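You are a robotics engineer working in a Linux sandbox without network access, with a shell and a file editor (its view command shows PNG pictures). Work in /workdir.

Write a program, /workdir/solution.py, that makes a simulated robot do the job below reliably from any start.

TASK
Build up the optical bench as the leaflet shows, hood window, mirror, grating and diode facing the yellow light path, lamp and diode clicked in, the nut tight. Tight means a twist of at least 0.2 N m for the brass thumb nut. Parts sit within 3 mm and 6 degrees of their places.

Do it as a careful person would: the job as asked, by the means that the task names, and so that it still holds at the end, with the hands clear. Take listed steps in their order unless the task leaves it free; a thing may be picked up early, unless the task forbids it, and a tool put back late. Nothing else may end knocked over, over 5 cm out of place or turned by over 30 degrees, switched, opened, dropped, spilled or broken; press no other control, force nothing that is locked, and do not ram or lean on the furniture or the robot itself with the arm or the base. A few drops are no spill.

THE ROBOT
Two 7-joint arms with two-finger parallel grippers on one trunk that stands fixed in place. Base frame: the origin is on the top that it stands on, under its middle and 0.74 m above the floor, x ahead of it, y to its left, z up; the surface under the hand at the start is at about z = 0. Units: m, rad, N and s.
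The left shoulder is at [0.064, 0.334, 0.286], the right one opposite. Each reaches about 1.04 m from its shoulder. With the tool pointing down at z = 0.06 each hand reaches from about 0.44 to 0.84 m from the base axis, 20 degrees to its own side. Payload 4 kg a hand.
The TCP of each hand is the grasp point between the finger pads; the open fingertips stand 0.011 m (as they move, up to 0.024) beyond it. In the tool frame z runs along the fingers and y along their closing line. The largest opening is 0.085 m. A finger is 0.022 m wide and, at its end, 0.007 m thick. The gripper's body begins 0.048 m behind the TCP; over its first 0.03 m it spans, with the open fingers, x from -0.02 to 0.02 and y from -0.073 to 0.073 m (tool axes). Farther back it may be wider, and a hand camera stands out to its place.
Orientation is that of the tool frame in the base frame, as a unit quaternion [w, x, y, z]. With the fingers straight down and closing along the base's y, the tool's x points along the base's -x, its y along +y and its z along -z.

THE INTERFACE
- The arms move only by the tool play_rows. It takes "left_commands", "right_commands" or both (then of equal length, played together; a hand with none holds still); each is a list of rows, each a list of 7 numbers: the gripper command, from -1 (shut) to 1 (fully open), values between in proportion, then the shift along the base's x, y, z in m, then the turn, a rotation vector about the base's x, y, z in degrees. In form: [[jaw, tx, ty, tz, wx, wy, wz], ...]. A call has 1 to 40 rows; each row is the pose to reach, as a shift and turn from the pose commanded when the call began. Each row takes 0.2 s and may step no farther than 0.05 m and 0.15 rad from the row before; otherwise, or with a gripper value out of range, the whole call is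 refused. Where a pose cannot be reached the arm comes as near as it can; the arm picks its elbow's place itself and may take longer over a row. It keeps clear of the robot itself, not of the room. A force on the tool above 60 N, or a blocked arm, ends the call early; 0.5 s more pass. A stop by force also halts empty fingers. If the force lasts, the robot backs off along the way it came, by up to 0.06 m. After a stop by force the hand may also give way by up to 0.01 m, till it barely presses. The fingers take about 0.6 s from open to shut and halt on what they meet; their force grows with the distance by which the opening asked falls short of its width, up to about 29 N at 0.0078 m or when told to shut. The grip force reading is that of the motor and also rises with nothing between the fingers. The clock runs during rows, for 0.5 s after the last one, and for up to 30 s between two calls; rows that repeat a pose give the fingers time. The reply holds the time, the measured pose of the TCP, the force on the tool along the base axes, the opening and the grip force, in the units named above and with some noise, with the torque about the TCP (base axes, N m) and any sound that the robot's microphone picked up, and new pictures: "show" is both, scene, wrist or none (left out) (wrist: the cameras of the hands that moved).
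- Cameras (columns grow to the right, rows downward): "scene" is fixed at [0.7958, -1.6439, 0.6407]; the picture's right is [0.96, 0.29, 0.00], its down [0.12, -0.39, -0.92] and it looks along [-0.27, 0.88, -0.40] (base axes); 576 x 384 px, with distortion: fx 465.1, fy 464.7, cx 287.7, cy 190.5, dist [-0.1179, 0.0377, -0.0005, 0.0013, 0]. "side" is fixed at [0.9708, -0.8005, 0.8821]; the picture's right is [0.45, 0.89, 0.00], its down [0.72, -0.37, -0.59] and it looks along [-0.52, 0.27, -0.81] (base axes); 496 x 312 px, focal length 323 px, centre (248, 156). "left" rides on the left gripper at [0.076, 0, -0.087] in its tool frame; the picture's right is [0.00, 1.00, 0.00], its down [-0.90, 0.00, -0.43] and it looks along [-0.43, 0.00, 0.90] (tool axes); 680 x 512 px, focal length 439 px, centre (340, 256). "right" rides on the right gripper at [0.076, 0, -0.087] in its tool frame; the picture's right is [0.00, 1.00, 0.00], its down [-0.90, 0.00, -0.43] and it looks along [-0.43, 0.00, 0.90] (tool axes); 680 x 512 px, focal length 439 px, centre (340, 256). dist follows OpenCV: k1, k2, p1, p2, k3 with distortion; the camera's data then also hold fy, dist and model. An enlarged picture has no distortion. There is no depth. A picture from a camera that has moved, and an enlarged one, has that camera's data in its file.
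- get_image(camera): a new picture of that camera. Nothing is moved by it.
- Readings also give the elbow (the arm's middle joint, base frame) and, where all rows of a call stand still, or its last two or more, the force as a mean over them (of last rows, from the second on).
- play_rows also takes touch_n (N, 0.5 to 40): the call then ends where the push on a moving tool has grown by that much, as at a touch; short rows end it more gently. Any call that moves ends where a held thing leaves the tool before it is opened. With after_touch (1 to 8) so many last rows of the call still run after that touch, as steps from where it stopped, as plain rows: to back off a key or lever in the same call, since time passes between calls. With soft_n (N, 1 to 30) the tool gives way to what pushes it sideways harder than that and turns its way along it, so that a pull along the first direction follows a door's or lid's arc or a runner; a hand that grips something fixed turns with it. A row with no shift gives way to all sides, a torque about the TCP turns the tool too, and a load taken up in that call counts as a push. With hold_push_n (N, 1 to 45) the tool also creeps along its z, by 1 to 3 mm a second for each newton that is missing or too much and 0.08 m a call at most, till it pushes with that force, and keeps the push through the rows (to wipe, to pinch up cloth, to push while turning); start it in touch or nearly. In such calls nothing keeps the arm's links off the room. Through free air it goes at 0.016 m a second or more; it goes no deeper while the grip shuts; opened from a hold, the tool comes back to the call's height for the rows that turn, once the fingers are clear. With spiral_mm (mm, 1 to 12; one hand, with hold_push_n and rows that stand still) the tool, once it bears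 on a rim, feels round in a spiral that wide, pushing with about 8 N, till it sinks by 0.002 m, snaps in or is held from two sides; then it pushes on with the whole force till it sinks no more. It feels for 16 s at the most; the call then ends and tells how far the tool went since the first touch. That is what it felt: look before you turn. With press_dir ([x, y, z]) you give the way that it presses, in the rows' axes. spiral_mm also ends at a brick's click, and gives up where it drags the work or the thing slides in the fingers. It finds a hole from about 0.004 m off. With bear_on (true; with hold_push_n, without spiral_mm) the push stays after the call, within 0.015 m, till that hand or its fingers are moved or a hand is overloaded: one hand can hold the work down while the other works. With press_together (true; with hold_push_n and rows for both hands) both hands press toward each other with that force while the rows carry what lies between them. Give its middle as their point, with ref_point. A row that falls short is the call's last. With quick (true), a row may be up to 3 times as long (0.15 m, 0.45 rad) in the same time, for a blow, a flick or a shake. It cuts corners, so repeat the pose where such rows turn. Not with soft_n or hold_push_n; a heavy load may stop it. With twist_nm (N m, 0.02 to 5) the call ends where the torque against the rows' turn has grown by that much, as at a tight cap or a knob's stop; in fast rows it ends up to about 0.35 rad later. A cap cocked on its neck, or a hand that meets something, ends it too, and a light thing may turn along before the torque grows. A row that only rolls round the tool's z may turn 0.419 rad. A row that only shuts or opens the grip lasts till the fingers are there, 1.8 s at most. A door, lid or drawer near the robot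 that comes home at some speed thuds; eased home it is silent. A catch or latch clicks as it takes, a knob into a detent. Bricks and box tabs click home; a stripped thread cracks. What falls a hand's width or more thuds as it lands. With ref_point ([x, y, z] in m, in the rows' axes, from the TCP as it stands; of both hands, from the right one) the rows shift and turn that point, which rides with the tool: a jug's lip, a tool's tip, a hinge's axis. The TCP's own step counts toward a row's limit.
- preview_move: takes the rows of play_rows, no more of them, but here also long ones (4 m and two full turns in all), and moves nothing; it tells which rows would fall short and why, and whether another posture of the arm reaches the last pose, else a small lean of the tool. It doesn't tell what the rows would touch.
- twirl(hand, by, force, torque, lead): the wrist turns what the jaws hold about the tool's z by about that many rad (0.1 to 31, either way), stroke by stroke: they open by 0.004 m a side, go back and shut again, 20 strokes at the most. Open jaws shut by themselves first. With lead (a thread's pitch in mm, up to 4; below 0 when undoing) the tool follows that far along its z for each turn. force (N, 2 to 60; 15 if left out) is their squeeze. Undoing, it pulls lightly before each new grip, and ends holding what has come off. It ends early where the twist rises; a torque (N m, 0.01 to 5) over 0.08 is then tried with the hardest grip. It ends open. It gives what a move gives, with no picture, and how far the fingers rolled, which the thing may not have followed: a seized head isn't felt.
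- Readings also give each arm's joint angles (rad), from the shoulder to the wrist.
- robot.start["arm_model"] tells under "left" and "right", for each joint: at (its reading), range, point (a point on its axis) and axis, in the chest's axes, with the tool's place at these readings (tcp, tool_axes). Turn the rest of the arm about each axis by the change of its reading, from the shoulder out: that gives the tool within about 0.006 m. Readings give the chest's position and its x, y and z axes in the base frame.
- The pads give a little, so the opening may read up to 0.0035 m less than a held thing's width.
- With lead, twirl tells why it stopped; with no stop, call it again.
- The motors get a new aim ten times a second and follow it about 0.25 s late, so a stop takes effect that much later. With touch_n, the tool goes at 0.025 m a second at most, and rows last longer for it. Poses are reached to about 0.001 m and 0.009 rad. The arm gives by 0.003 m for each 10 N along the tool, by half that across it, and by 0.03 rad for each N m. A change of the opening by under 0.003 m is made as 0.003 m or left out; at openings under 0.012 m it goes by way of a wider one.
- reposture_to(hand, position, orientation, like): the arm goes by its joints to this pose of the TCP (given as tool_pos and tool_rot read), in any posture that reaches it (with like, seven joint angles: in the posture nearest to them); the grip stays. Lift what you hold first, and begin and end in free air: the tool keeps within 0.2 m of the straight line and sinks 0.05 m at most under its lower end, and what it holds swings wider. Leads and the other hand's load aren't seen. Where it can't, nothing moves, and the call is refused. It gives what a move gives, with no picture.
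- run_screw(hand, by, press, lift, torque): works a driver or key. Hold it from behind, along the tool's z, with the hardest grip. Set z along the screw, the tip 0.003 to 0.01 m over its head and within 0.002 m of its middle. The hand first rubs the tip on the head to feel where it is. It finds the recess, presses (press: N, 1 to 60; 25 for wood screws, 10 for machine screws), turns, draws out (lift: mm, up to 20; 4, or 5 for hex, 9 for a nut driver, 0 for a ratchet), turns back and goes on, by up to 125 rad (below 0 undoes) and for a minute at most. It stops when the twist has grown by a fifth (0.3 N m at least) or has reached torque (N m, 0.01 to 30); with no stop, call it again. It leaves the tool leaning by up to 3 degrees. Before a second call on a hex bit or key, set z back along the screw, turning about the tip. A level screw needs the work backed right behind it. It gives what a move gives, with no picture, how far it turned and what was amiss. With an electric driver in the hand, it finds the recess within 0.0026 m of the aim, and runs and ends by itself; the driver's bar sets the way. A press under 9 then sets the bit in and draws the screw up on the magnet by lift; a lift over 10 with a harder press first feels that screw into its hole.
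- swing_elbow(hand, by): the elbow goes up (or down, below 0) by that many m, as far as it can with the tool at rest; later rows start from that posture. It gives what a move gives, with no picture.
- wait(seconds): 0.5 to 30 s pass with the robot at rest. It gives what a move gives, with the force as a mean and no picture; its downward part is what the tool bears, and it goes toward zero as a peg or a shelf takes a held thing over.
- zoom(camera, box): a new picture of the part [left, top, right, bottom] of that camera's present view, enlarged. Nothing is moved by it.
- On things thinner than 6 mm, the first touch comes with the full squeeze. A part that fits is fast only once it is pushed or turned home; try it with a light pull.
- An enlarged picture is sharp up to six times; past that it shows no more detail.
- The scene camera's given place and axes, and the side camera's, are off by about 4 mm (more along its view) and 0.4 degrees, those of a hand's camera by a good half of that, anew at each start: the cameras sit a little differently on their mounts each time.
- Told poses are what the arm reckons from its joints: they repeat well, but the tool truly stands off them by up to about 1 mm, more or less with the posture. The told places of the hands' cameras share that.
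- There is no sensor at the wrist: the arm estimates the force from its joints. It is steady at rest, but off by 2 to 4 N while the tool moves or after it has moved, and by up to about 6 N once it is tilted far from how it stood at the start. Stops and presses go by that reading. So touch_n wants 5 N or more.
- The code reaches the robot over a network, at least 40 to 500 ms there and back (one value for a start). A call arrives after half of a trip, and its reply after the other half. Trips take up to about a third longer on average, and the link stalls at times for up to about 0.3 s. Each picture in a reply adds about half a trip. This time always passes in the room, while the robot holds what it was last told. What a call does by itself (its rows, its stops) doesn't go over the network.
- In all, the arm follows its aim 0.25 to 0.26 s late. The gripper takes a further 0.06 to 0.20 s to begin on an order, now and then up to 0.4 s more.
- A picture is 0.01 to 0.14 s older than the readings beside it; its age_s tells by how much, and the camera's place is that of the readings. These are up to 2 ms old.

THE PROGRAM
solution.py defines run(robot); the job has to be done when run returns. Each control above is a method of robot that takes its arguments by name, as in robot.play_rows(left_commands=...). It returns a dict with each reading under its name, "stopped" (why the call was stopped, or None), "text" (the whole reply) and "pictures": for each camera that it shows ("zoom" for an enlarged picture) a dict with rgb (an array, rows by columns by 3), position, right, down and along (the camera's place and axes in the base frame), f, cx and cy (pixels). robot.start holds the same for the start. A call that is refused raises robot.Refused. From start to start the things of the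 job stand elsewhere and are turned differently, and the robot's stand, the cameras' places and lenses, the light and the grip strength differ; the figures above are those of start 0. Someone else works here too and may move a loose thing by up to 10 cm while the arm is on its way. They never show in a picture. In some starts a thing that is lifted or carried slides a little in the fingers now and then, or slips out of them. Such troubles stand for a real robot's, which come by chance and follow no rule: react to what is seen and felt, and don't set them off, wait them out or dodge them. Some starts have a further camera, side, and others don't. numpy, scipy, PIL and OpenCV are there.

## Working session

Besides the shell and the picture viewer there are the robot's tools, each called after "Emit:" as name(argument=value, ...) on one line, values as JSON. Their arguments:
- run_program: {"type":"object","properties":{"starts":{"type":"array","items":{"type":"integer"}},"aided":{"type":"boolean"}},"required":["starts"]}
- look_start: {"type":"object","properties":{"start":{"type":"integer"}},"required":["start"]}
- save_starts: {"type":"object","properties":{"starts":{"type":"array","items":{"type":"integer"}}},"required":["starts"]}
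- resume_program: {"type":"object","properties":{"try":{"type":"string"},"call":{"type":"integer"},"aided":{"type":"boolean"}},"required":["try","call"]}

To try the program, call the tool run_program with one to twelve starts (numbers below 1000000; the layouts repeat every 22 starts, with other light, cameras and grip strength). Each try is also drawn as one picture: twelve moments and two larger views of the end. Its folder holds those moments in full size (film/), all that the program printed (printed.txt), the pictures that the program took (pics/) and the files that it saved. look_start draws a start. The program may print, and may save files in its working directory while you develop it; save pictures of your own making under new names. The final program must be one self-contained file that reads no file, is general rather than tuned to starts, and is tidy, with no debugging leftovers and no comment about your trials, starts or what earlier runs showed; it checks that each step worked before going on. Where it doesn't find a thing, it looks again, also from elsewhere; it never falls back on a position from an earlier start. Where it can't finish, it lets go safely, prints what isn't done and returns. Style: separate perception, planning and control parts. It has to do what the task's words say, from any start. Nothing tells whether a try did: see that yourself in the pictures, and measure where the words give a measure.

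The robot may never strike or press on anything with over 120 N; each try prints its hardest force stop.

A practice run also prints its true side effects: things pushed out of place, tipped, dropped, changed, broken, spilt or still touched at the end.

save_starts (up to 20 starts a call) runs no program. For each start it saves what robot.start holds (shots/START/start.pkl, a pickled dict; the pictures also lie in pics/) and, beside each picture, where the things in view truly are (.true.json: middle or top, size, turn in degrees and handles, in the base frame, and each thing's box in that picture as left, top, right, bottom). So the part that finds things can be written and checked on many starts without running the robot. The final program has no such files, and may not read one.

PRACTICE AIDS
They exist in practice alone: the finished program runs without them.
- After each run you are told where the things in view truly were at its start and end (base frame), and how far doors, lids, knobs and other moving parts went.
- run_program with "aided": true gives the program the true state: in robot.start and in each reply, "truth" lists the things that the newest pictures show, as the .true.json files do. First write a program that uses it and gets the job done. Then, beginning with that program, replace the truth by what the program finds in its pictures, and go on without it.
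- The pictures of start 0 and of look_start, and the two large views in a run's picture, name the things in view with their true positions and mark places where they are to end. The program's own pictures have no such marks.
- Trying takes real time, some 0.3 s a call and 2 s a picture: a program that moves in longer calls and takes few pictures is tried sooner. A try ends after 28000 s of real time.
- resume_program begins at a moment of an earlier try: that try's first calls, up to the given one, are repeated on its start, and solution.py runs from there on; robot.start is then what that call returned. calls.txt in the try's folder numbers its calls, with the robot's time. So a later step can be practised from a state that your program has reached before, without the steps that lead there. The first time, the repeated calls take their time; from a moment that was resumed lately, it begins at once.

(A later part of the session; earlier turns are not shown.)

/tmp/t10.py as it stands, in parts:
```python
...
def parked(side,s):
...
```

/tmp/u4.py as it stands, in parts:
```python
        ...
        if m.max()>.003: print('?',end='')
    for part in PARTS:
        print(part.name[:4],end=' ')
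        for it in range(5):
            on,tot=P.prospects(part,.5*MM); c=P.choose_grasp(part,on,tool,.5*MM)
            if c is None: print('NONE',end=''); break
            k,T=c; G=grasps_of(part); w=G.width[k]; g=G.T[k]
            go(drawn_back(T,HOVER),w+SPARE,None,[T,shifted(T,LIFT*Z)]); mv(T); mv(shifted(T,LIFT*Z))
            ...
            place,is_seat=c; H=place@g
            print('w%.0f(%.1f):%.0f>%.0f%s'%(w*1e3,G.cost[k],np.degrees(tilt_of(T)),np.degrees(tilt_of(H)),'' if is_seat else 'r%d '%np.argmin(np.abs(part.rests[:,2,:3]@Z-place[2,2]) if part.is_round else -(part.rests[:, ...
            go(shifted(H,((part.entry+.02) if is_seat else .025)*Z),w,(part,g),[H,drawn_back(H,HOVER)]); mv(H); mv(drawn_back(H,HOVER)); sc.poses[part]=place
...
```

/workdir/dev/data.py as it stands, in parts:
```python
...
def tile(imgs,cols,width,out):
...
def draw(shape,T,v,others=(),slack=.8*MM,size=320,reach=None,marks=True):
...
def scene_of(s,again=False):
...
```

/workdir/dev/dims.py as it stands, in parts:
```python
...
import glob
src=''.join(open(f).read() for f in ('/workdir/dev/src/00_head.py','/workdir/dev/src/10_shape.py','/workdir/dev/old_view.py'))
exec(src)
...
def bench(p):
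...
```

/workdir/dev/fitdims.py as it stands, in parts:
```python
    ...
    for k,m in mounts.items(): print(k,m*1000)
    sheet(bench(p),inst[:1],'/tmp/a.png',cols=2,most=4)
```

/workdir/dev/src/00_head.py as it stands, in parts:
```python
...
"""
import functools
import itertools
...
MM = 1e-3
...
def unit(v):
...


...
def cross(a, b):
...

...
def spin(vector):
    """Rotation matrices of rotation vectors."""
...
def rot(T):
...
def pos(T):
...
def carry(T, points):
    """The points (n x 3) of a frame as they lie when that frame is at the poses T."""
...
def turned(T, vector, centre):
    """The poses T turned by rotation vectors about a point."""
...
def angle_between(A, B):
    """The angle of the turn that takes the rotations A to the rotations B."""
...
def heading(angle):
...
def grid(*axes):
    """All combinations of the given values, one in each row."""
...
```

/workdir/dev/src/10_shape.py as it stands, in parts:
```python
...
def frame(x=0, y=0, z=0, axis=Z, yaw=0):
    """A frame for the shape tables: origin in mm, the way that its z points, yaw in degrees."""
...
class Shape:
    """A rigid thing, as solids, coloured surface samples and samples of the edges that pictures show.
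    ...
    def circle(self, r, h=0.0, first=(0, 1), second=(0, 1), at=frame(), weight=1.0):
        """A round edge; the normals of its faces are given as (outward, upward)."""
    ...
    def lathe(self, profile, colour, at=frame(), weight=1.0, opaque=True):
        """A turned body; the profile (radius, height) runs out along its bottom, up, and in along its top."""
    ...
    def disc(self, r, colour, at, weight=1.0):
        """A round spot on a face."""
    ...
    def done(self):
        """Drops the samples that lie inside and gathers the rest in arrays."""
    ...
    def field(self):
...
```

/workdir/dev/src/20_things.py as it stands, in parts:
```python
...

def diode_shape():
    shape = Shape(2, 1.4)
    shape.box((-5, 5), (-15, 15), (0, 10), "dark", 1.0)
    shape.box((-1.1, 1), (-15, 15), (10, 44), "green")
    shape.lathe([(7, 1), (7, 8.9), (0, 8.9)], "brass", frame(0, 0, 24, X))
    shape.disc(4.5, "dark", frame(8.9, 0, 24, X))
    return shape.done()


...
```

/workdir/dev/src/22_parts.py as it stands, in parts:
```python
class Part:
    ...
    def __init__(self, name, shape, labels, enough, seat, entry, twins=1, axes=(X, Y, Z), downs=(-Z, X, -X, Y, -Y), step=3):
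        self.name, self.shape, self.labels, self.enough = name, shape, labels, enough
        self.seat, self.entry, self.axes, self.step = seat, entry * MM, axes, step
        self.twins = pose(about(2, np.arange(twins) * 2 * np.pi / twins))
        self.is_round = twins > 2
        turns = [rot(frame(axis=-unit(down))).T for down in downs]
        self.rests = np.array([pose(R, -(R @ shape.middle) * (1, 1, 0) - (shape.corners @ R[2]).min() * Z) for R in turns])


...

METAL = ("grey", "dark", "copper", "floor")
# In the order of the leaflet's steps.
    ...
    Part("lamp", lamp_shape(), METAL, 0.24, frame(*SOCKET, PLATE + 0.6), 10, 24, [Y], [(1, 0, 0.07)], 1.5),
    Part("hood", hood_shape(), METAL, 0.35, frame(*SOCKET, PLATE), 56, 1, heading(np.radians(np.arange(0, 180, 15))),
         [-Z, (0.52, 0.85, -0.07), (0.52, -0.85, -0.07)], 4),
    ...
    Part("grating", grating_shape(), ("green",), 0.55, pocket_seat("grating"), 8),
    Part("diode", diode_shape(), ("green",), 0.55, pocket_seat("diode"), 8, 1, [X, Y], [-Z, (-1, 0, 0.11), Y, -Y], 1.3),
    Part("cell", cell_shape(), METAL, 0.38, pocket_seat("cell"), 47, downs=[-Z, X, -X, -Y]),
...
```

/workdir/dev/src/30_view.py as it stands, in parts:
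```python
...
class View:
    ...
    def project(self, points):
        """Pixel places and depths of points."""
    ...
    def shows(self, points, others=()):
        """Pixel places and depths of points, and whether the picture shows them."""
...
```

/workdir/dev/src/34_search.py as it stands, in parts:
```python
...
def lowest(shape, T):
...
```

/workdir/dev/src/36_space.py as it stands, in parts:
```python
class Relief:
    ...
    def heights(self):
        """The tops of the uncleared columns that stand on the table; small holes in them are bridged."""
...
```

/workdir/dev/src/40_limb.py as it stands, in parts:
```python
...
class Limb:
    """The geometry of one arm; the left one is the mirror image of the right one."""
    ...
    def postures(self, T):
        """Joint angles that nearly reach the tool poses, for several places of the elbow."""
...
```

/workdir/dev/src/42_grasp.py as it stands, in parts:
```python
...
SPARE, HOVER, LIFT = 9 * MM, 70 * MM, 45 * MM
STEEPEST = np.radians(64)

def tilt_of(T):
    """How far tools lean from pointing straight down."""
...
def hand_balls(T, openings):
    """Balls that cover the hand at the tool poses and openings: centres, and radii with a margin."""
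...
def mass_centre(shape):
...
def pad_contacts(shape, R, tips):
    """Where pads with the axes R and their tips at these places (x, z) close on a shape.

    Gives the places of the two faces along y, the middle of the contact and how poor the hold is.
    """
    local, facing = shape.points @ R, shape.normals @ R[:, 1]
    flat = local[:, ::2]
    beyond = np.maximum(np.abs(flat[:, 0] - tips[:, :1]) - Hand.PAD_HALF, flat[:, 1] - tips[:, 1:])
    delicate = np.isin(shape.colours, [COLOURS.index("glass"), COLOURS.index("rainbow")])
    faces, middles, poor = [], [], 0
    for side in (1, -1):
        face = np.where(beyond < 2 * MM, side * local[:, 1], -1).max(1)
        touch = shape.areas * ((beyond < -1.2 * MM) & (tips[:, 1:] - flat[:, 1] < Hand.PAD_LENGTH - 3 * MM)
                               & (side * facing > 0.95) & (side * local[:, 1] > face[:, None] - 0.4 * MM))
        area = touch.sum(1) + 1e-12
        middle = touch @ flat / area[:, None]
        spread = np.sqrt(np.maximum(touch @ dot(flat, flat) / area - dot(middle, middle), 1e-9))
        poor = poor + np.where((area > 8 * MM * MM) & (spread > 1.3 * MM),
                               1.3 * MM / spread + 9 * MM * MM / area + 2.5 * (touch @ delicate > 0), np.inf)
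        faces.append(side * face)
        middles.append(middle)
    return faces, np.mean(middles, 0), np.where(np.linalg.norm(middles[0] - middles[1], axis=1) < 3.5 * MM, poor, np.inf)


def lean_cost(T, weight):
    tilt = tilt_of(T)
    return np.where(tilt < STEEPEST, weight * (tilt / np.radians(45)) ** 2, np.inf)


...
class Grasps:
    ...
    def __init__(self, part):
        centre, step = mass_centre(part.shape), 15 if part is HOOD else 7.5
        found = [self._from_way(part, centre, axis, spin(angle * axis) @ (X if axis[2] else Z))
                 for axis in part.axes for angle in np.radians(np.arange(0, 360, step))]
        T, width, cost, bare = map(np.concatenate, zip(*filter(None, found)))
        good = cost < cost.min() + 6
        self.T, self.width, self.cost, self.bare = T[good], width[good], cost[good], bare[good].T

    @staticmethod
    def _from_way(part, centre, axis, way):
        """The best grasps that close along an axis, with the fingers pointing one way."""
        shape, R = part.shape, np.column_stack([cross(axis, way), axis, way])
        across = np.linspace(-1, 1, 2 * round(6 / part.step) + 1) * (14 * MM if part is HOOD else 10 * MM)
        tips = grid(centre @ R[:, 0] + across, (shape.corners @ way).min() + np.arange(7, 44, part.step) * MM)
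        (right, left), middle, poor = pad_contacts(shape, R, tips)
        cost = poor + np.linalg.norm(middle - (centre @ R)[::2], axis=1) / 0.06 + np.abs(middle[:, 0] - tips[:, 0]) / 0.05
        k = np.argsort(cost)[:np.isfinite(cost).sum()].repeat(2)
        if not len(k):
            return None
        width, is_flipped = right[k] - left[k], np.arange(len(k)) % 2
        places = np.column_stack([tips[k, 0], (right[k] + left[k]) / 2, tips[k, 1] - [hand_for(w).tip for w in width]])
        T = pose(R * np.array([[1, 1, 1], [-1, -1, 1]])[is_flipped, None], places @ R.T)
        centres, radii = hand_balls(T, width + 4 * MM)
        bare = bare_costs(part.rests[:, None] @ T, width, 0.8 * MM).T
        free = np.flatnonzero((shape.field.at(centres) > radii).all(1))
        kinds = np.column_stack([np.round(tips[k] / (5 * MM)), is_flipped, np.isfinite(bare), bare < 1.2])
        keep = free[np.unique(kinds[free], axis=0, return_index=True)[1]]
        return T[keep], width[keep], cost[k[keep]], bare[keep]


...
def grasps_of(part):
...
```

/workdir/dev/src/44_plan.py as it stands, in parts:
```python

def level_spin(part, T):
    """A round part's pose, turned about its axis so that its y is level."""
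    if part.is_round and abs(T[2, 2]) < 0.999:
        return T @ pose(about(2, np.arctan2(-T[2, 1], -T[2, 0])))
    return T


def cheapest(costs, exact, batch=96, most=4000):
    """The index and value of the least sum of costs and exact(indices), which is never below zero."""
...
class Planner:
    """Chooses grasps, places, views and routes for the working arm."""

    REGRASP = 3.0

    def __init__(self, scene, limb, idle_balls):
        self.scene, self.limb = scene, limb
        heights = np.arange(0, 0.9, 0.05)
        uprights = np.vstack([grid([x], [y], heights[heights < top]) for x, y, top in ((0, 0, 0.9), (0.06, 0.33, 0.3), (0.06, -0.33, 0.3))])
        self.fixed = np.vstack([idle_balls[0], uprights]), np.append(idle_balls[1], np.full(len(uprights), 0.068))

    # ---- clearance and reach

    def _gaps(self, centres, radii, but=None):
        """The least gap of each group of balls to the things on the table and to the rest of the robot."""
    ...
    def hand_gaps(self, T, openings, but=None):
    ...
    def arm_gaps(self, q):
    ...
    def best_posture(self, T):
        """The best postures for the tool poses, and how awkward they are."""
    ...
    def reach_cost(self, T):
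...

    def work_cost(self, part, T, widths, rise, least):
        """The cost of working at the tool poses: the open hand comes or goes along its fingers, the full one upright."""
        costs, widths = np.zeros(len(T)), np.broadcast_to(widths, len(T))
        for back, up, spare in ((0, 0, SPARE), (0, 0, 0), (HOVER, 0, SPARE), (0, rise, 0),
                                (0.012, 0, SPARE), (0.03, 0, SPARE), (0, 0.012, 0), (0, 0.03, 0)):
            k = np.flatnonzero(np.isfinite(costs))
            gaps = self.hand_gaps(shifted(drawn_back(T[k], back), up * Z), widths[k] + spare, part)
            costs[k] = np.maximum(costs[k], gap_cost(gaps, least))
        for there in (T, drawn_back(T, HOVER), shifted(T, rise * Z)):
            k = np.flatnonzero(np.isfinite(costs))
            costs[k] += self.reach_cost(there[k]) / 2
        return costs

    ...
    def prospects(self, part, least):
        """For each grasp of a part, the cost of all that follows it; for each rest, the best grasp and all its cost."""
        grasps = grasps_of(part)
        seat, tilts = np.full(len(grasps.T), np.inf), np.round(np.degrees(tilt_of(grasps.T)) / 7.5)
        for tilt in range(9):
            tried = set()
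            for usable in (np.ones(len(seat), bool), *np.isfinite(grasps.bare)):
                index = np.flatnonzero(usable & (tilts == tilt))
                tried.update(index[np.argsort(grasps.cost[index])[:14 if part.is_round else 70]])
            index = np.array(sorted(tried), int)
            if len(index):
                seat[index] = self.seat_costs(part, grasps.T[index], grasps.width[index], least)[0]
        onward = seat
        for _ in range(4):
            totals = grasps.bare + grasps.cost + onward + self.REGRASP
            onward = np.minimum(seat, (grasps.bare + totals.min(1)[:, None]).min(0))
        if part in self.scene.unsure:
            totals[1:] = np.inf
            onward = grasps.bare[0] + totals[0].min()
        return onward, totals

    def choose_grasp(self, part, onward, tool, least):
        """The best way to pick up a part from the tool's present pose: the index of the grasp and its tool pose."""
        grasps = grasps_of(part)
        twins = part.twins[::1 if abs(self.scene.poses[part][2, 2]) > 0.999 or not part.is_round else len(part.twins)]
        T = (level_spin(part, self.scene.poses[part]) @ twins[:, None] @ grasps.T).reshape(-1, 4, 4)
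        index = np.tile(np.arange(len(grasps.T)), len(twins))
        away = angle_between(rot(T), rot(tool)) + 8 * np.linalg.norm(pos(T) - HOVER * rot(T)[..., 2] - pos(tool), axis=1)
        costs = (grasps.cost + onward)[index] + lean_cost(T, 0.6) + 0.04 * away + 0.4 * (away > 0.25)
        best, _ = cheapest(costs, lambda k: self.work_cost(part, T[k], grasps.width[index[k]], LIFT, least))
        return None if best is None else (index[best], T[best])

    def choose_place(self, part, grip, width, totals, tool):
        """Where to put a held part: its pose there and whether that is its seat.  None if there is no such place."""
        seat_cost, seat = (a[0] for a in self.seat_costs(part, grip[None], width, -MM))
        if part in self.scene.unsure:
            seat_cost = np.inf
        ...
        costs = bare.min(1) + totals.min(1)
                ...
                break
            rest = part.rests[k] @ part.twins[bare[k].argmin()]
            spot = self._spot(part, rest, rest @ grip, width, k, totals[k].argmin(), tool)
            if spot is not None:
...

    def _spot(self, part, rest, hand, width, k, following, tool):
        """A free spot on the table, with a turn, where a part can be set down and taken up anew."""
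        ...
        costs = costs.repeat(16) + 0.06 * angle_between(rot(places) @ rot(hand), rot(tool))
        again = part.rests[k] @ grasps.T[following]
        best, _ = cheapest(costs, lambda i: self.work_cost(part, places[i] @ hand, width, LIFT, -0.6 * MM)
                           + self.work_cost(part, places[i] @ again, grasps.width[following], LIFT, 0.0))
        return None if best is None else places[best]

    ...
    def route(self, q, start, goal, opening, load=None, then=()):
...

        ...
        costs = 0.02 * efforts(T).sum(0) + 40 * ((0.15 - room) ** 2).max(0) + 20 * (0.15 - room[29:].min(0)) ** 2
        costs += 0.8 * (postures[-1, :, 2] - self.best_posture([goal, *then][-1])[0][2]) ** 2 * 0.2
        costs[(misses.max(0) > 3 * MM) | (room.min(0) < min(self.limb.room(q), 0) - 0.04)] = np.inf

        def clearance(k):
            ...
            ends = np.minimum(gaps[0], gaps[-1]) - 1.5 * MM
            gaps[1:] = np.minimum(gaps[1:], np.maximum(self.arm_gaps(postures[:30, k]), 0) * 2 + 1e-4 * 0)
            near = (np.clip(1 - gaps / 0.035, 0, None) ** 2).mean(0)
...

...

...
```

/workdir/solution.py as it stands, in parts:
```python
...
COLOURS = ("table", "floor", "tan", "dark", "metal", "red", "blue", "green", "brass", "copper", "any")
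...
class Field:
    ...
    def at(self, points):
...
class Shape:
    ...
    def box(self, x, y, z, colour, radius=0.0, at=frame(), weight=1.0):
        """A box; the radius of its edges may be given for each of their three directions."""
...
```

```bash
cd /workdir; python3 - <<'E'
p='dev/src/42_grasp.py'; s=open(p).read()
s=s.replace("np.arange(7, 44, part.step)","np.arange(5, 44, part.step)")
s=s.replace("""[COLOURS.index("glass"), COLOURS.index("rainbow")])""","""[COLOURS.index(name) for name in ("glass", "rainbow", "copper")])""")
s=s.replace("return T[keep], width[keep], cost[k[keep]], bare[keep]","return T[keep], width[keep], cost[k[keep]] + 0.4 * (width[keep] < 8 * MM), bare[keep]")
s=s.replace("""                 for axis in part.axes for angle in np.radians(np.arange(0, 360, step))]""","""                 for axis in part.axes for angle in np.radians(np.arange(0, 1 if part.is_round and axis[2] else 360, step))]""")
open(p,'w').write(s)
p='dev/src/44_plan.py'; s=open(p).read()
a=s.index("        twins = part.twins[::1 if abs(self.scene.poses"); b=s.index("        away = angle_between(rot(T), rot(tool)) + 8")
s=s[:a]+'''        frames = level_spin(part, self.scene.poses[part]) @ part.twins
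        twin, index = np.nonzero(np.isfinite(onward) & (frames[:, 2, :3] @ grasps.T[:, :3, 2].T < -np.cos(STEEPEST))
                                 & (np.abs(frames[:, 2, :3] @ grasps.T[:, :3, 1].T) < 0.6))
        T = frames[twin] @ grasps.T[index]
'''+s[b:]
s=s.replace("""+ lean_cost(T, 0.6) + 0.04 * away + 0.4 * (away > 0.25)""","""+ lean_cost(T, 0.6) + 2 * T[:, 2, 1] ** 2 + 0.04 * away + 0.3 * (away > 0.25)""")
s=s.replace("""grasps.width[index[k]], LIFT, least))""","""grasps.width[index[k]], LIFT, least), most=30000)""")
s=s.replace("self._spot(part, rest, rest @ grip, width, k, totals[k].argmin(), tool)","self._spot(part, rest @ grip, width, part.rests[k], totals[k], tool)")
s=s.replace("def _spot(self, part, rest, hand, width, k, following, tool):","def _spot(self, part, hand, width, rest, totals, tool):")
a=s.index("        again = part.rests[k] @ grasps.T[following]"); b=s.index("        return None if best is None else places[best]")
s=s[:a]+'''        order = np.argsort(totals)[:np.isfinite(totals).sum()]
        again = rest @ grasps.T[order]
        kinds = np.sort(np.unique(np.round(rot(again)[:, 2, ::2] * 5), axis=0, return_index=True)[1])[:5]

        def both_ways(k):
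            down, up = self.work_cost(part, places[k] @ hand, width, LIFT, -0.6 * MM), np.full(len(k), self.REGRASP + 2)
            for kind in kinds:
                extra = totals[order[kind]] - totals[order[0]]
                i = np.flatnonzero(np.isfinite(down) & (up > extra + 0.5))
                up[i] = np.minimum(up[i], extra + self.work_cost(part, places[k[i]] @ again[kind], grasps.width[order[kind]], LIFT, 0.0))
            return down + up

        best, _ = cheapest(costs, both_ways)
'''+s[b:]
s=s.replace("np.maximum(self.arm_gaps(postures[:30, k]), 0) * 2 + 1e-4 * 0)","self.arm_gaps(postures[:30, k]) + 4 * MM)")
s=s.replace("costs += 0.8 * (postures[-1, :, 2] - self.best_posture([goal, *then][-1])[0][2]) ** 2 * 0.2\n        ","")
open(p,'w').write(s)
E
cat >> /tmp/u4.py <<'E'
E
export OMP_NUM_THREADS=1 OPENBLAS_NUM_THREADS=1; (python3 /tmp/u4.py 0 1 2 3 4 5 6 7 8 > /tmp/o1 2>&1 & python3 /tmp/u4.py 9 10 11 12 13 14 15 16 17 > /tmp/o2 2>&1; wait; cat /tmp/o1 /tmp/o2 | sed 's/([0-9.]*)//g')
```

```text
0 lamp w26:35>60|hood w45:15>15|lens w30:30>30|slit w32:8>8|mirr w34:0>0|grat w34:0>0|diod w14:26>60r0 w2:0>0|cell w30:30>30|nut w25:9>0|12s 508rows 293MB
1 lamp w26:4>4r0 w26:57>38|hood w45:12>14r2 w45:56>30|lens w30:22>23|slit w32:0>0|mirr w34:0>0r1 w34:37>52r0 w34:0>0|grat w34:7>8|diod w14:8>1r1 w14:36>60r0 w2:0>0|cell w44:30>30r0 w30:0>0|nut w25:15>15|16s 637rows 368MB
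2 lamp w26:0>4r0 !w26:57>38|hood w45:32>60r0 w45:0>0|lens w30:8>8|slit w32:0>0|mirr w12:37>38|grat w34:16>0|diod w30:13>1r1 w14:36>60r0 w2:0>0|cell NONE|nut w25:37>0r1 w25:60>30|15s 537rows 398MB
3 lamp w26:10>4r0 w26:57>38|hood w45:15>15|lens w30:0>0|slit w32:7>8|mirr w34:0>0|grat w34:0>0|diod w14:37>60r0 !w30:22>22|cell w30:8>8|nut w25:30>60r1 !w25:45>45r1 w25:30>60r0 w25:8>8|21s 546rows 398MB
4 lamp w26:38>53|hood w40:45>50r2 w45:37>60|lens w30:8>8|slit w32:6>8|mirr w34:22>23|grat w34:0>0|diod w30:8>9r1 w14:36>60r0 w2:0>0|cell w30:3>0|nut w25:8>8|14s 584rows 405MB
5 lamp w26:30>60|hood w40:45>56r2 w45:4>4r2 w45:56>30|lens w30:0>0r1 w30:60>30|slit w32:7>8|mirr w34:16>0|grat w34:38>53|diod NONE|cell w44:20>45r0 w30:0>0|nut w25:10>8|16s 542rows 405MB
6 lamp w26:12>4r0 w26:57>38|hood w45:0>0|lens w30:15>15|slit w32:7>8|mirr w34:0>0|grat !w34:37>52r0 w34:0>0|diod NONE|cell w30:0>0|nut w25:30>22|12s 424rows 405MB
7 lamp w22:33>60|hood w45:4>17r1 w45:43>45|lens w40:22>23r1 w30:60>30|slit w32:0>0|mirr w34:0>0|grat w34:0>0|diod NONE|cell w44:45>45r0 w30:0>0|nut w25:27>60r0 w25:8>8|18s 434rows 405MB
8 lamp w26:12>11r0 w26:57>38|hood w45:15>15|lens w14:30>30|slit w32:0>0|mirr NONE|grat w34:0>0|diod w14:47>30|cell w30:0>0|nut w25:15>15|11s 364rows 405MB
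9 lamp w26:40>52|hood w45:1>0|lens w30:0>0|slit w32:0>0|mirr w34:7>8|grat w34:0>0|diod NONE|cell w44:15>15|nut w25:25>45|11s 283rows 279MB
10 lamp w26:14>11r0 w26:57>38|hood w45:0>0|lens w30:0>0|slit w32:0>0|mirr w34:15>15|grat w34:7>8r2 w34:60>30|diod NONE|cell NONE|nut w25:11>38|15s 353rows 364MB
11 lamp w26:21>11r0 w26:57>38|hood w45:15>15|lens w30:8>8|slit w32:8>8|mirr w34:15>15|grat w34:0>0|diod w30:7>6r1 w14:36>60r0 w2:0>0|cell w30:0>0|nut w25:11>8|13s 466rows 397MB
12 lamp w26:7>3r0 w26:57>38|hood NONE|lens w30:8>8|slit w32:8>8|mirr w34:0>0|grat w34:15>0|diod !w14:45>52r0 w2:0>0|cell w30:8>8|nut w25:22>23|12s 392rows 403MB
13 lamp w26:0>4r0 w26:57>38|hood w45:34>37r2 w45:57>30|lens w30:0>0|slit w32:0>0|mirr w34:0>0|grat w34:30>30|diod w14:37>60r0 w2:0>0|cell w30:0>0|nut w25:18>15|13s 514rows 403MB
14 lamp w26:37>53|hood w45:15>15|lens w30:8>8|slit w32:2>0|mirr w34:15>15|grat w34:1>0r1 w34:52>38|diod NONE|cell w30:15>15|nut w25:8>8|10s 449rows 404MB
15 lamp !w26:21>11r0 !w26:42>53!|hood w45:30>29r1 !w45:41>45r0 w45:30>30|lens w30:45>45|slit w32:23>23|mirr w34:15>15|grat w40:1>0r1 w34:45>45|diod NONE|cell w30:30>30!|nut w25:22>45|13s 355rows 404MB
16 lamp w26:26>60|hood w45:0>0|lens w30:0>0|slit w32:9>8|mirr w34:7>8|grat w34:22>23|diod w30:11>1r1 w14:36>60r0 !w2:0>0|cell w30:5>8|nut w25:0>0|11s 449rows 408MB
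17 lamp w26:14>4r0 w26:42>52|hood w45:15>15|lens w30:8>8|slit w32:0>0|mirr w34:0>0|grat w34:0>0|diod w14:12>1r1 w14:36>60r0 !w2:0>0|cell w30:15>15|nut w25:7>8|12s 493rows 408MB
```

```bash
cd /workdir; export OMP_NUM_THREADS=1 OPENBLAS_NUM_THREADS=1; cat > /tmp/u5.py <<'E'
__name__='x'
exec(open('/tmp/t10.py').read())
ims=[]
for s,part in ((5,DIODE),(6,DIODE),(7,DIODE),(9,DIODE),(10,DIODE),(14,DIODE),(2,CELL),(10,CELL),(8,MIRROR),(12,HOOD)):
    side,cam,vs,sc=scene_of(s); P=Planner(sc,Limb(side),parked(side,s))
    T=sc.poses[part]; c=carry(T,part.shape.middle[None])[0]
    v=max(vs,key=lambda v:v.shows(c[None])[2][0]*unit(pos(v.T)-c)[2])
    im=draw(part.shape,T,v,marks=False,reach=.1,size=300)
    uv,d=v.project(c[None]); k=300/(2*.1*v.f/d[0])
    cells=grid(*sc.relief.axes[:2],[0.]); h=sc.relief.heights.ravel(); cells[:,2]=0; m=(h>0)&(np.linalg.norm(cells-c,axis=1)<.12)
    for p,hh in zip((v.project(cells[m])[0]-uv[0])*k+150,h[m]): cv2.circle(im,(int(p[0]),int(p[1])),2,(255,0,0) if hh>.05 else (255,255,0) if hh>.02 else (0,0,255),-1)
    cv2.putText(im,str(s),(5,20),0,.7,(0,0,0),2); ims.append(im)
    for p in PARTS[:PARTS.index(part)]: sc.poses[p]=sc.bench@p.seat
    G=grasps_of(part); on,tot=P.prospects(part,.5*MM); H=T@G.T; k=np.flatnonzero(np.isfinite(on)&(tilt_of(H)<STEEPEST))
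    g0=P.hand_gaps(H[k],G.width[k],part); g1=P.hand_gaps(H[k],G.width[k]+SPARE,part); r=P.reach_cost(H[k]); g=np.minimum(g0,g1)
    j=np.argmax(np.where(np.isfinite(r),g,-1)); c_,r_=hand_balls(H[k[j]],G.width[k[j]]+SPARE)
    print(s,part.name,'low %.1f'%(1e3*lowest(part.shape,T)),len(k),'reachable',np.isfinite(r).sum(),'best gap %.1f w%.0f tilt %.0f'%(g[j]*1e3,G.width[k[j]]*1e3,np.degrees(tilt_of(H[k[j]]))),'dist %.2f'%np.linalg.norm(c[:2]-P.limb.shoulder[:2]),tot.min(1).round(1))
tile(ims,5,300,'/tmp/a.png')
E
python3 /tmp/u5.py
```

```text
5 diode low -0.2 429 reachable 54 best gap -0.1 w14 tilt 16 dist 0.68 [ 4.3 12.4  5.8  9.8]
6 diode low 0.4 345 reachable 88 best gap 0.9 w30 tilt 33 dist 0.75 [ 4.3 12.4  5.8  9.8]
7 diode low 8.0 381 reachable 0 best gap -27.1 w14 tilt 58 dist 0.81 [ 4.3 12.4  5.8  9.8]
9 diode low 0.5 345 reachable 0 best gap -10.2 w14 tilt 60 dist 0.87 [ 4.3 12.4  6.2  9.8]
10 diode low 0.5 381 reachable 0 best gap -30.5 w14 tilt 60 dist 0.87 [ 4.3 12.4  5.9  9.8]
14 diode low -0.5 381 reachable 40 best gap -6.6 w30 tilt 12 dist 0.70 [ 4.3 12.4  9.9  9.8]
2 cell low 0.9 1590 reachable 0 best gap 3.1 w30 tilt 57 dist 0.89 [3.6 7.4 8.  6. ]
10 cell low -0.0 1730 reachable 287 best gap -11.9 w30 tilt 38 dist 0.89 [3.6 7.4 7.4 6.3]
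8 mirror low 0.5 1269 reachable 324 best gap -2.2 w40 tilt 23 dist 0.78 [3.5 8.6 6.  7.3 6.1]
12 hood low -1.3 1720 reachable 199 best gap -2.2 w49 tilt 44 dist 0.31 [3.7 5.2 5.4]
```

View /tmp/a.png

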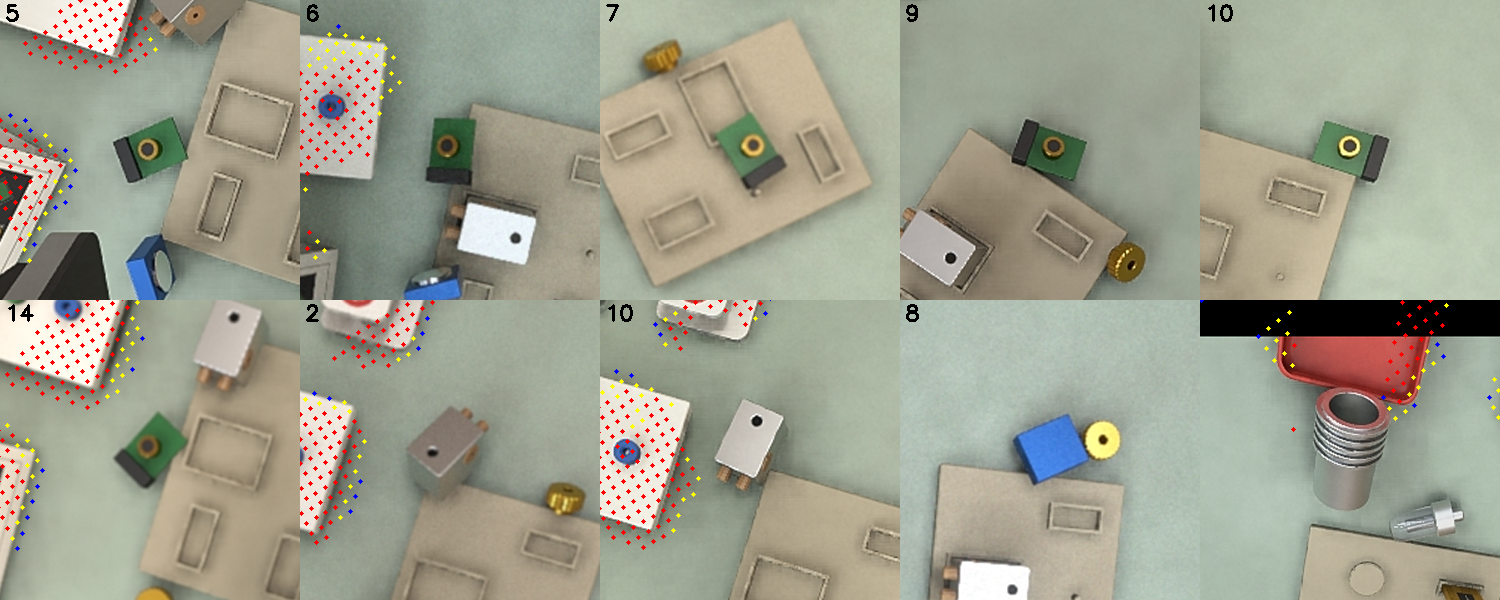

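```bash
cd /workdir; python3 - <<'E'
p='dev/src/22_parts.py'; s=open(p).read()
s=s.replace("""8, 1, [X, Y], [-Z, (-1, 0, 0.11), Y, -Y], 1.3),""","""8, 1, [X, *FAN[::2, [2, 0, 1]]],
         [-Z, (-1, 0, 0.11), Y, -Y], 1.3),""")
s=s.replace("56, 1, heading(np.radians(np.arange(0, 180, 15))),","56, 1, FAN,")
s=s.replace("""METAL = (""","""FAN = heading(np.radians(np.arange(0, 180, 15)))
METAL = (""")
open(p,'w').write(s)
p='dev/src/42_grasp.py'; s=open(p).read()
s=s.replace("np.radians(64)","np.radians(77)").replace("(X if axis[2] else Z)","(X if abs(axis[2]) > 0.01 else Z)")
s=s.replace("return np.where(tilt < STEEPEST, weight * (tilt / np.radians(45)) ** 2, np.inf)","return np.where(tilt < STEEPEST, weight * (tilt / np.radians(45)) ** 2 + 6 * np.maximum(tilt - 1.05, 0), np.inf)")
open(p,'w').write(s)
p='dev/src/44_plan.py'; s=open(p).read()
s=s.replace("def work_cost(self, part, T, widths, rise, least):","def work_cost(self, part, T, widths, rise, least, spare=SPARE):")
s=s.replace("""        for back, up, spare in ((0, 0, SPARE), (0, 0, 0), (HOVER, 0, SPARE), (0, rise, 0),
                                (0.012, 0, SPARE), (0.03, 0, SPARE), (0, 0.012, 0), (0, 0.03, 0)):""","""        for back, up, wider in ((0, 0, spare), (0, 0, 0), (HOVER, 0, spare), (0, rise, 0),
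                                (0.012, 0, spare), (0.03, 0, spare), (0, 0.012, 0), (0, 0.03, 0)):""")
s=s.replace("widths[k] + spare, part)","widths[k] + wider, part)")
s=s.replace("for tilt in range(9):","for tilt in range(11):")
a=s.index("    def choose_grasp("); b=s.index("    def choose_place(")
s=s[:a]+'''    def choose_grasp(self, part, onward, tool):
        """The best way to pick up a part from the tool's present pose; the margins shrink till there is one."""
        grasps, lying = grasps_of(part), level_spin(part, self.scene.poses[part])
        best = None
        for extra, spare, least, skews in self.MARGINS:
            if best and best.cost < (grasps.cost + onward).min() + extra + 3:
                break
            frames = (turned(lying, np.multiply.outer(skews, Z), carry(lying, part.shape.middle[None])[0])[:, None] @ part.twins).reshape(-1, 4, 4)
            which, index = np.nonzero(np.isfinite(onward) & (frames[:, 2, :3] @ grasps.T[:, :3, 2].T < -np.cos(STEEPEST))
                                      & (np.abs(frames[:, 2, :3] @ grasps.T[:, :3, 1].T) < 0.6))
            T = frames[which] @ grasps.T[index]
            away = angle_between(rot(T), rot(tool)) + 8 * np.linalg.norm(pos(T) - HOVER * rot(T)[..., 2] - pos(tool), axis=1)
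            costs = extra + (grasps.cost + onward)[index] + lean_cost(T, 0.6) + 2 * T[:, 2, 1] ** 2 + 0.04 * away + 0.3 * (away > 0.25)
            k, cost = cheapest(costs, lambda k: self.work_cost(part, T[k], grasps.width[index[k]], LIFT, least * MM, spare * MM), most=20000)
            if k is not None and (best is None or cost < best.cost):
                best = Pick(T[k], grasps.T[index[k]], grasps.width[index[k]], spare * MM, cost)
        return best

'''+s[b:]
s=s.replace("""    REGRASP = 3.0
""","""    REGRASP = 3.0
    # Extra cost, spare opening in mm, least gap in mm, and turns that the closing fingers may give the part.
    MARGINS = ((0, 9, 0.5, [0]), (2, 5.5, -0.3, [0]), (3, 14, 0.3, [-0.2, 0.2]), (5, 18, 0, [-0.4, 0.4]), (7, 5, -2.5, [0]))
""")
s=s.replace("\n\ndef level_spin","""

Pick = collections.namedtuple("Pick", "tool grip width spare cost")


def level_spin""")
open(p,'w').write(s)
p='dev/src/00_head.py'; s=open(p).read()
s=s.replace("import functools","import collections\nimport functools"); open(p,'w').write(s)
p='/tmp/u4.py'; s=open(p).read()
s=s.replace("P.choose_grasp(part,on,tool,.5*MM)","P.choose_grasp(part,on,tool)").replace("k,T=c; G=grasps_of(part); w=G.width[k]; g=G.T[k]","T,g,w,sp,cost=c").replace("G.cost[k],","cost,").replace("w%.0f(%.1f)","w%.0f(%.0f)")
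s=s.replace("print('w%","print('' if sp==9*MM else 'S%.0f'%(sp*1e3),end=''); print('w%")
open(p,'w').write(s)
E
export OMP_NUM_THREADS=1 OPENBLAS_NUM_THREADS=1; (python3 /tmp/u4.py 1 2 3 4 5 6 7 8 > /tmp/o1 2>&1 & python3 /tmp/u4.py 9 10 12 13 14 15 16 17 > /tmp/o2 2>&1; wait; cat /tmp/o1 /tmp/o2 | sed 's/lens[^|!S]*|slit[^|!S]*|//')
```

```text
1 lamp w26(9):4>4r0 w26(4):57>38|hood w45(6):12>14r2 w45(2):56>30|mirr w34(9):0>0r1 w34(6):37>52r0 w34(1):0>0|grat w34(1):7>8|diod w14(13):8>1r1 w14(7):66>30|cell w44(7):30>30r0 w30(1):0>0|nut w25(2):15>15|26s 591rows 280MB
2 lamp w26(9):0>4r0 !w26(4):57>38|hood w45(7):32>60r0 w45(1):0>0|mirr w12(4):37>38|grat w34(1):16>0|diod w30(11):13>1r1 w14(7):66>30|cell S18w30(11):33>45r0 w30(1):0>0|nut w25(9):37>0r1 w25(5):60>30|28s 562rows 369MB
3 lamp w26(9):10>4r0 w26(5):57>38|hood w45(1):15>15|mirr w34(1):0>0|grat w34(1):0>0|diod w14(10):37>60r0 !w30(2):22>22|cell w30(1):8>8|nut w25(13):30>60r1 !w25(10):45>45r1 w25(8):45>45|31s 519rows 395MB
4 lamp w26(5):38>53|hood w40(8):45>50r2 w45(5):37>60|mirr w34(2):22>23|grat w34(1):0>0|diod w30(12):8>9r1 w14(7):66>30!|cell w30(1):3>0|nut w25(2):8>8|21s 559rows 395MB
5 lamp w26(6):30>60|hood w40(9):45>56r2 w45(6):4>4r2 w45(3):56>30|mirr w34(1):16>0|grat w34(4):38>53|diod S18w30(13):23>60r0 w30(2):30>30|cell w44(8):20>45r0 w30(1):0>0|nut w25(2):10>8|24s 648rows 395MB
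6 lamp w26(8):12>4r0 w26(4):57>38|hood w45(1):0>0|mirr w34(1):0>0|grat !w34(7):37>52r0 w34(1):0>0|diod S14w30(15):27>24r1 !w14(7):66>30|cell w30(1):0>0|nut w25(3):30>22|19s 490rows 406MB
7 lamp S6w26(8):33>60|hood w45(7):4>17r1 w45(3):43>45|mirr w34(1):0>0|grat w34(1):0>0|diod w44(11):32>60r2 !w2(3):60>30|cell S14w44(8):37>38|nut w25(8):27>60r0 !w25(2):8>8|23s 556rows 406MB
8 lamp w26(8):12>11r0 w26(4):57>38|hood w45(1):15>15|mirr S14w40(14):30>52r4 w12(4):52>38|grat w34(1):0>0|diod w14(5):47>30|cell w30(1):0>0|nut w25(2):15>15|17s 425rows 406MB
9 lamp w26(5):40>52|hood w45(1):1>0|mirr w34(1):7>8|grat w34(1):0>0|diod w44(11):27>45r3 w2(6):67>23|cell w44(3):15>15|nut w25(6):36>23|19s 394rows 279MB
10 lamp w26(7):41>68|hood w45(1):15>15|mirr w34(1):15>15|grat w34(7):7>8r2 w34(4):60>30|diod w44(9):38>45r2 w2(3):52>38|cell S18w53(15):60>60r0 w30(1):8>8|nut w25(5):11>38|25s 505rows 364MB
12 lamp w26(8):7>3r0 w26(4):57>38|hood S14w40(10):29>4r1 w45(3):41>45|mirr w34(1):0>0|grat w34(1):15>0|diod w44(10):39>52r2 !w2(4):60>30!|cell !w30(1):8>8|nut w25(4):22>23|21s 464rows 397MB
13 lamp w26(8):0>4r0 w26(4):57>38|hood w45(8):34>37r2 w45(4):57>30|mirr w34(1):0>0|grat w34(3):30>30|diod w14(10):37>60r0 w2(2):0>0|cell w30(1):0>0|nut w25(3):18>15|19s 514rows 404MB
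14 lamp w26(5):37>53|hood w45(1):15>15|mirr w34(2):15>15|grat w34(6):1>0r1 w34(3):52>38|diod S18w44(17):39>45r3 w2(5):67>23|cell w30(2):15>15|nut w25(2):8>8|19s 515rows 404MB
15 lamp !w26(9):21>11r0 !w26(5):42>53!|hood w45(9):28>75r0 !w45(2):30>30|mirr w34(1):15>15|grat w40(6):1>0r1 w34(3):45>45|diod NONE|cell w30(4):30>30!|nut w25(7):22>45|18s 310rows 404MB
16 lamp w26(6):26>60|hood w45(1):0>0|mirr w34(1):7>8|grat w34(2):22>23|diod w30(12):11>1r1 !w14(7):66>30|cell w30(1):5>8|nut w25(2):0>0|15s 444rows 404MB
17 lamp w26(8):14>4r0 w26(5):42>52|hood w45(2):15>15|mirr w34(1):0>0|grat w34(1):0>0|diod !w44(12):44>45r2 !w2(4):60>30!|cell !w30(2):15>15|nut w25(2):7>8|17s 407rows 408MB
```

```bash
cd /workdir; python3 - <<'E'
p='dev/src/20_things.py'; s=open(p).read()
s=s.replace('''def diode_shape():
    shape = Shape(2, 1.4)
    shape.box((-5, 5), (-15, 15), (0, 10), "dark", 1.0)
    shape.box((-1.1, 1), (-15, 15), (10, 44), "green")
    shape.lathe([(7, 1), (7, 8.9), (0, 8.9)], "brass", frame(0, 0, 24, X))
    shape.disc(4.5, "dark", frame(8.9, 0, 24, X))
    return shape.done()
''','''def add_eye(shape):
    shape.lathe([(7, 1), (7, 8.9), (0, 8.9)], "brass", frame(0, 0, 24, X))
    shape.disc(4.5, "dark", frame(8.9, 0, 24, X))
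    return shape


def diode_shape():
    shape = add_eye(Shape(2, 2))
    shape.box((-5, 5), (-15, 15), (0, 10), "dark", 1.0)
    shape.box((-1.1, 1), (-15, 15), (10, 44), "green")
    return shape.done()
''')
open(p,'w').write(s)
p='dev/src/22_parts.py'; s=open(p).read()
s=s.replace("""8, 1, [X, *FAN[::2, [2, 0, 1]]],
         [-Z, (-1, 0, 0.11), Y, -Y], 1.3),""","""8, 1, [X, Y], [-Z, (-1, 0, 0.11), Y, -Y], 2),""")
s+='''DIODE.holds += [(add_eye(Shape(2, 1)).done(), axis, 1) for axis in FAN[:, [2, 0, 1]]]
'''
s=s.replace("self.seat, self.entry, self.axes, self.step = seat, entry * MM, axes, step","self.seat, self.entry, self.holds = seat, entry * MM, [(shape, axis, step) for axis in axes]")
open(p,'w').write(s)
p='dev/src/42_grasp.py'; s=open(p).read()
a=s.index("        centre, step = mass_centre"); b=s.index("        T, width, cost, bare = map(")
s=s[:a]+'''        centre, found = mass_centre(part.shape), []
        for shape, axis, step in part.holds:
            angles = [0] if part.is_round and axis[2] else np.arange(0, 360, 15 if part is HOOD else 7.5)
            ways = spin(np.multiply.outer(np.radians(angles), axis)) @ (X if abs(axis[2]) > 0.01 else Z)
            found += [self._from_way(part, shape, centre, np.column_stack([cross(axis, way), axis, way]), step) for way in ways]
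'''+s[b:]
a=s.index("    def _from_way("); b=s.index("        (right, left), middle, poor")
s=s[:a]+'''    def _from_way(part, shape, centre, R, step):
        """The best grasps on a shape within a part, with the tool's axes R."""
        across = np.linspace(-1, 1, 2 * round(6 / step) + 1) * (14 * MM if part is HOOD else 10 * MM)
        extent = shape.corners @ R[:, 2]
        depths = np.arange(extent.min() + 4 * MM, min(extent.min() + 0.044, extent.max() + 0.012), step * MM)
        tips = grid((centre if shape is part.shape else shape.middle) @ R[:, 0] + across, depths)
'''+s[b:]
s=s.replace("""        centres, radii = hand_balls(T, width + 4 * MM)
""","")
s=s.replace("""        free = np.flatnonzero((shape.field.at(centres) > radii).all(1))
""","""        hands = [hand_balls(T, width + spare) for spare in (4 * MM, SPARE)]
        free = np.flatnonzero(np.all([(part.shape.field.at(centres) > radii).all(1) for centres, radii in hands], 0))
""")
open(p,'w').write(s)
E
export OMP_NUM_THREADS=1 OPENBLAS_NUM_THREADS=1; sed -i 's/    for part in PARTS:/    for part in PARTS:\n        if os.environ.get("ONLY",part.name)!=part.name: sc.poses[part]=sc.bench@part.seat; continue/' /tmp/u4.py; export ONLY=diode; (python3 /tmp/u4.py 0 1 2 3 4 5 6 7 8 > /tmp/o1 2>&1 & python3 /tmp/u4.py 9 10 11 12 13 14 15 16 17 > /tmp/o2 2>&1; wait; cat /tmp/o1 /tmp/o2 )
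```

```text
0 diod w14(9):34>54r0 w2(2):0>0|12s 74rows 293MB
1 diod w14(12):15>10r1 w14(6):65>41|5s 111rows 363MB
2 diod w14(10):60>60r0 w30(2):22>23|3s 133rows 392MB
3 diod w14(9):44>58r0 w2(2):0>0|3s 100rows 395MB
4 diod w30(11):8>9r1 w14(7):65>41|4s 104rows 395MB
5 diod w14(9):32>58r0 w2(2):0>0|3s 79rows 395MB
6 diod w14(12):17>25r1 w14(7):66>33|3s 113rows 395MB
7 diod !w14(5):59>41|0s 22rows 395MB
8 diod w14(5):48>33|0s 65rows 395MB
9 diod w14(9):53>52r0 w2(2):0>0|12s 83rows 279MB
10 diod S18w14(14):40>60r0 !w2(2):0>0|5s 108rows 360MB
11 diod w14(9):36>64r0 w2(2):0>0|2s 75rows 387MB
12 diod !w14(10):45>54r0 !w2(2):0>0|2s 29rows 390MB
13 diod w14(9):44>58r0 w2(2):0>0|3s 88rows 400MB
14 diod S14w14(12):39>60r0 w2(2):0>0|3s 71rows 400MB
15 diod NONE|0s 0rows 400MB
16 diod !w30(12):11>1r1 w14(6):65>41|3s 136rows 400MB
17 diod w14(12):19>10r1 w14(6):65>41|5s 95rows 400MB
```

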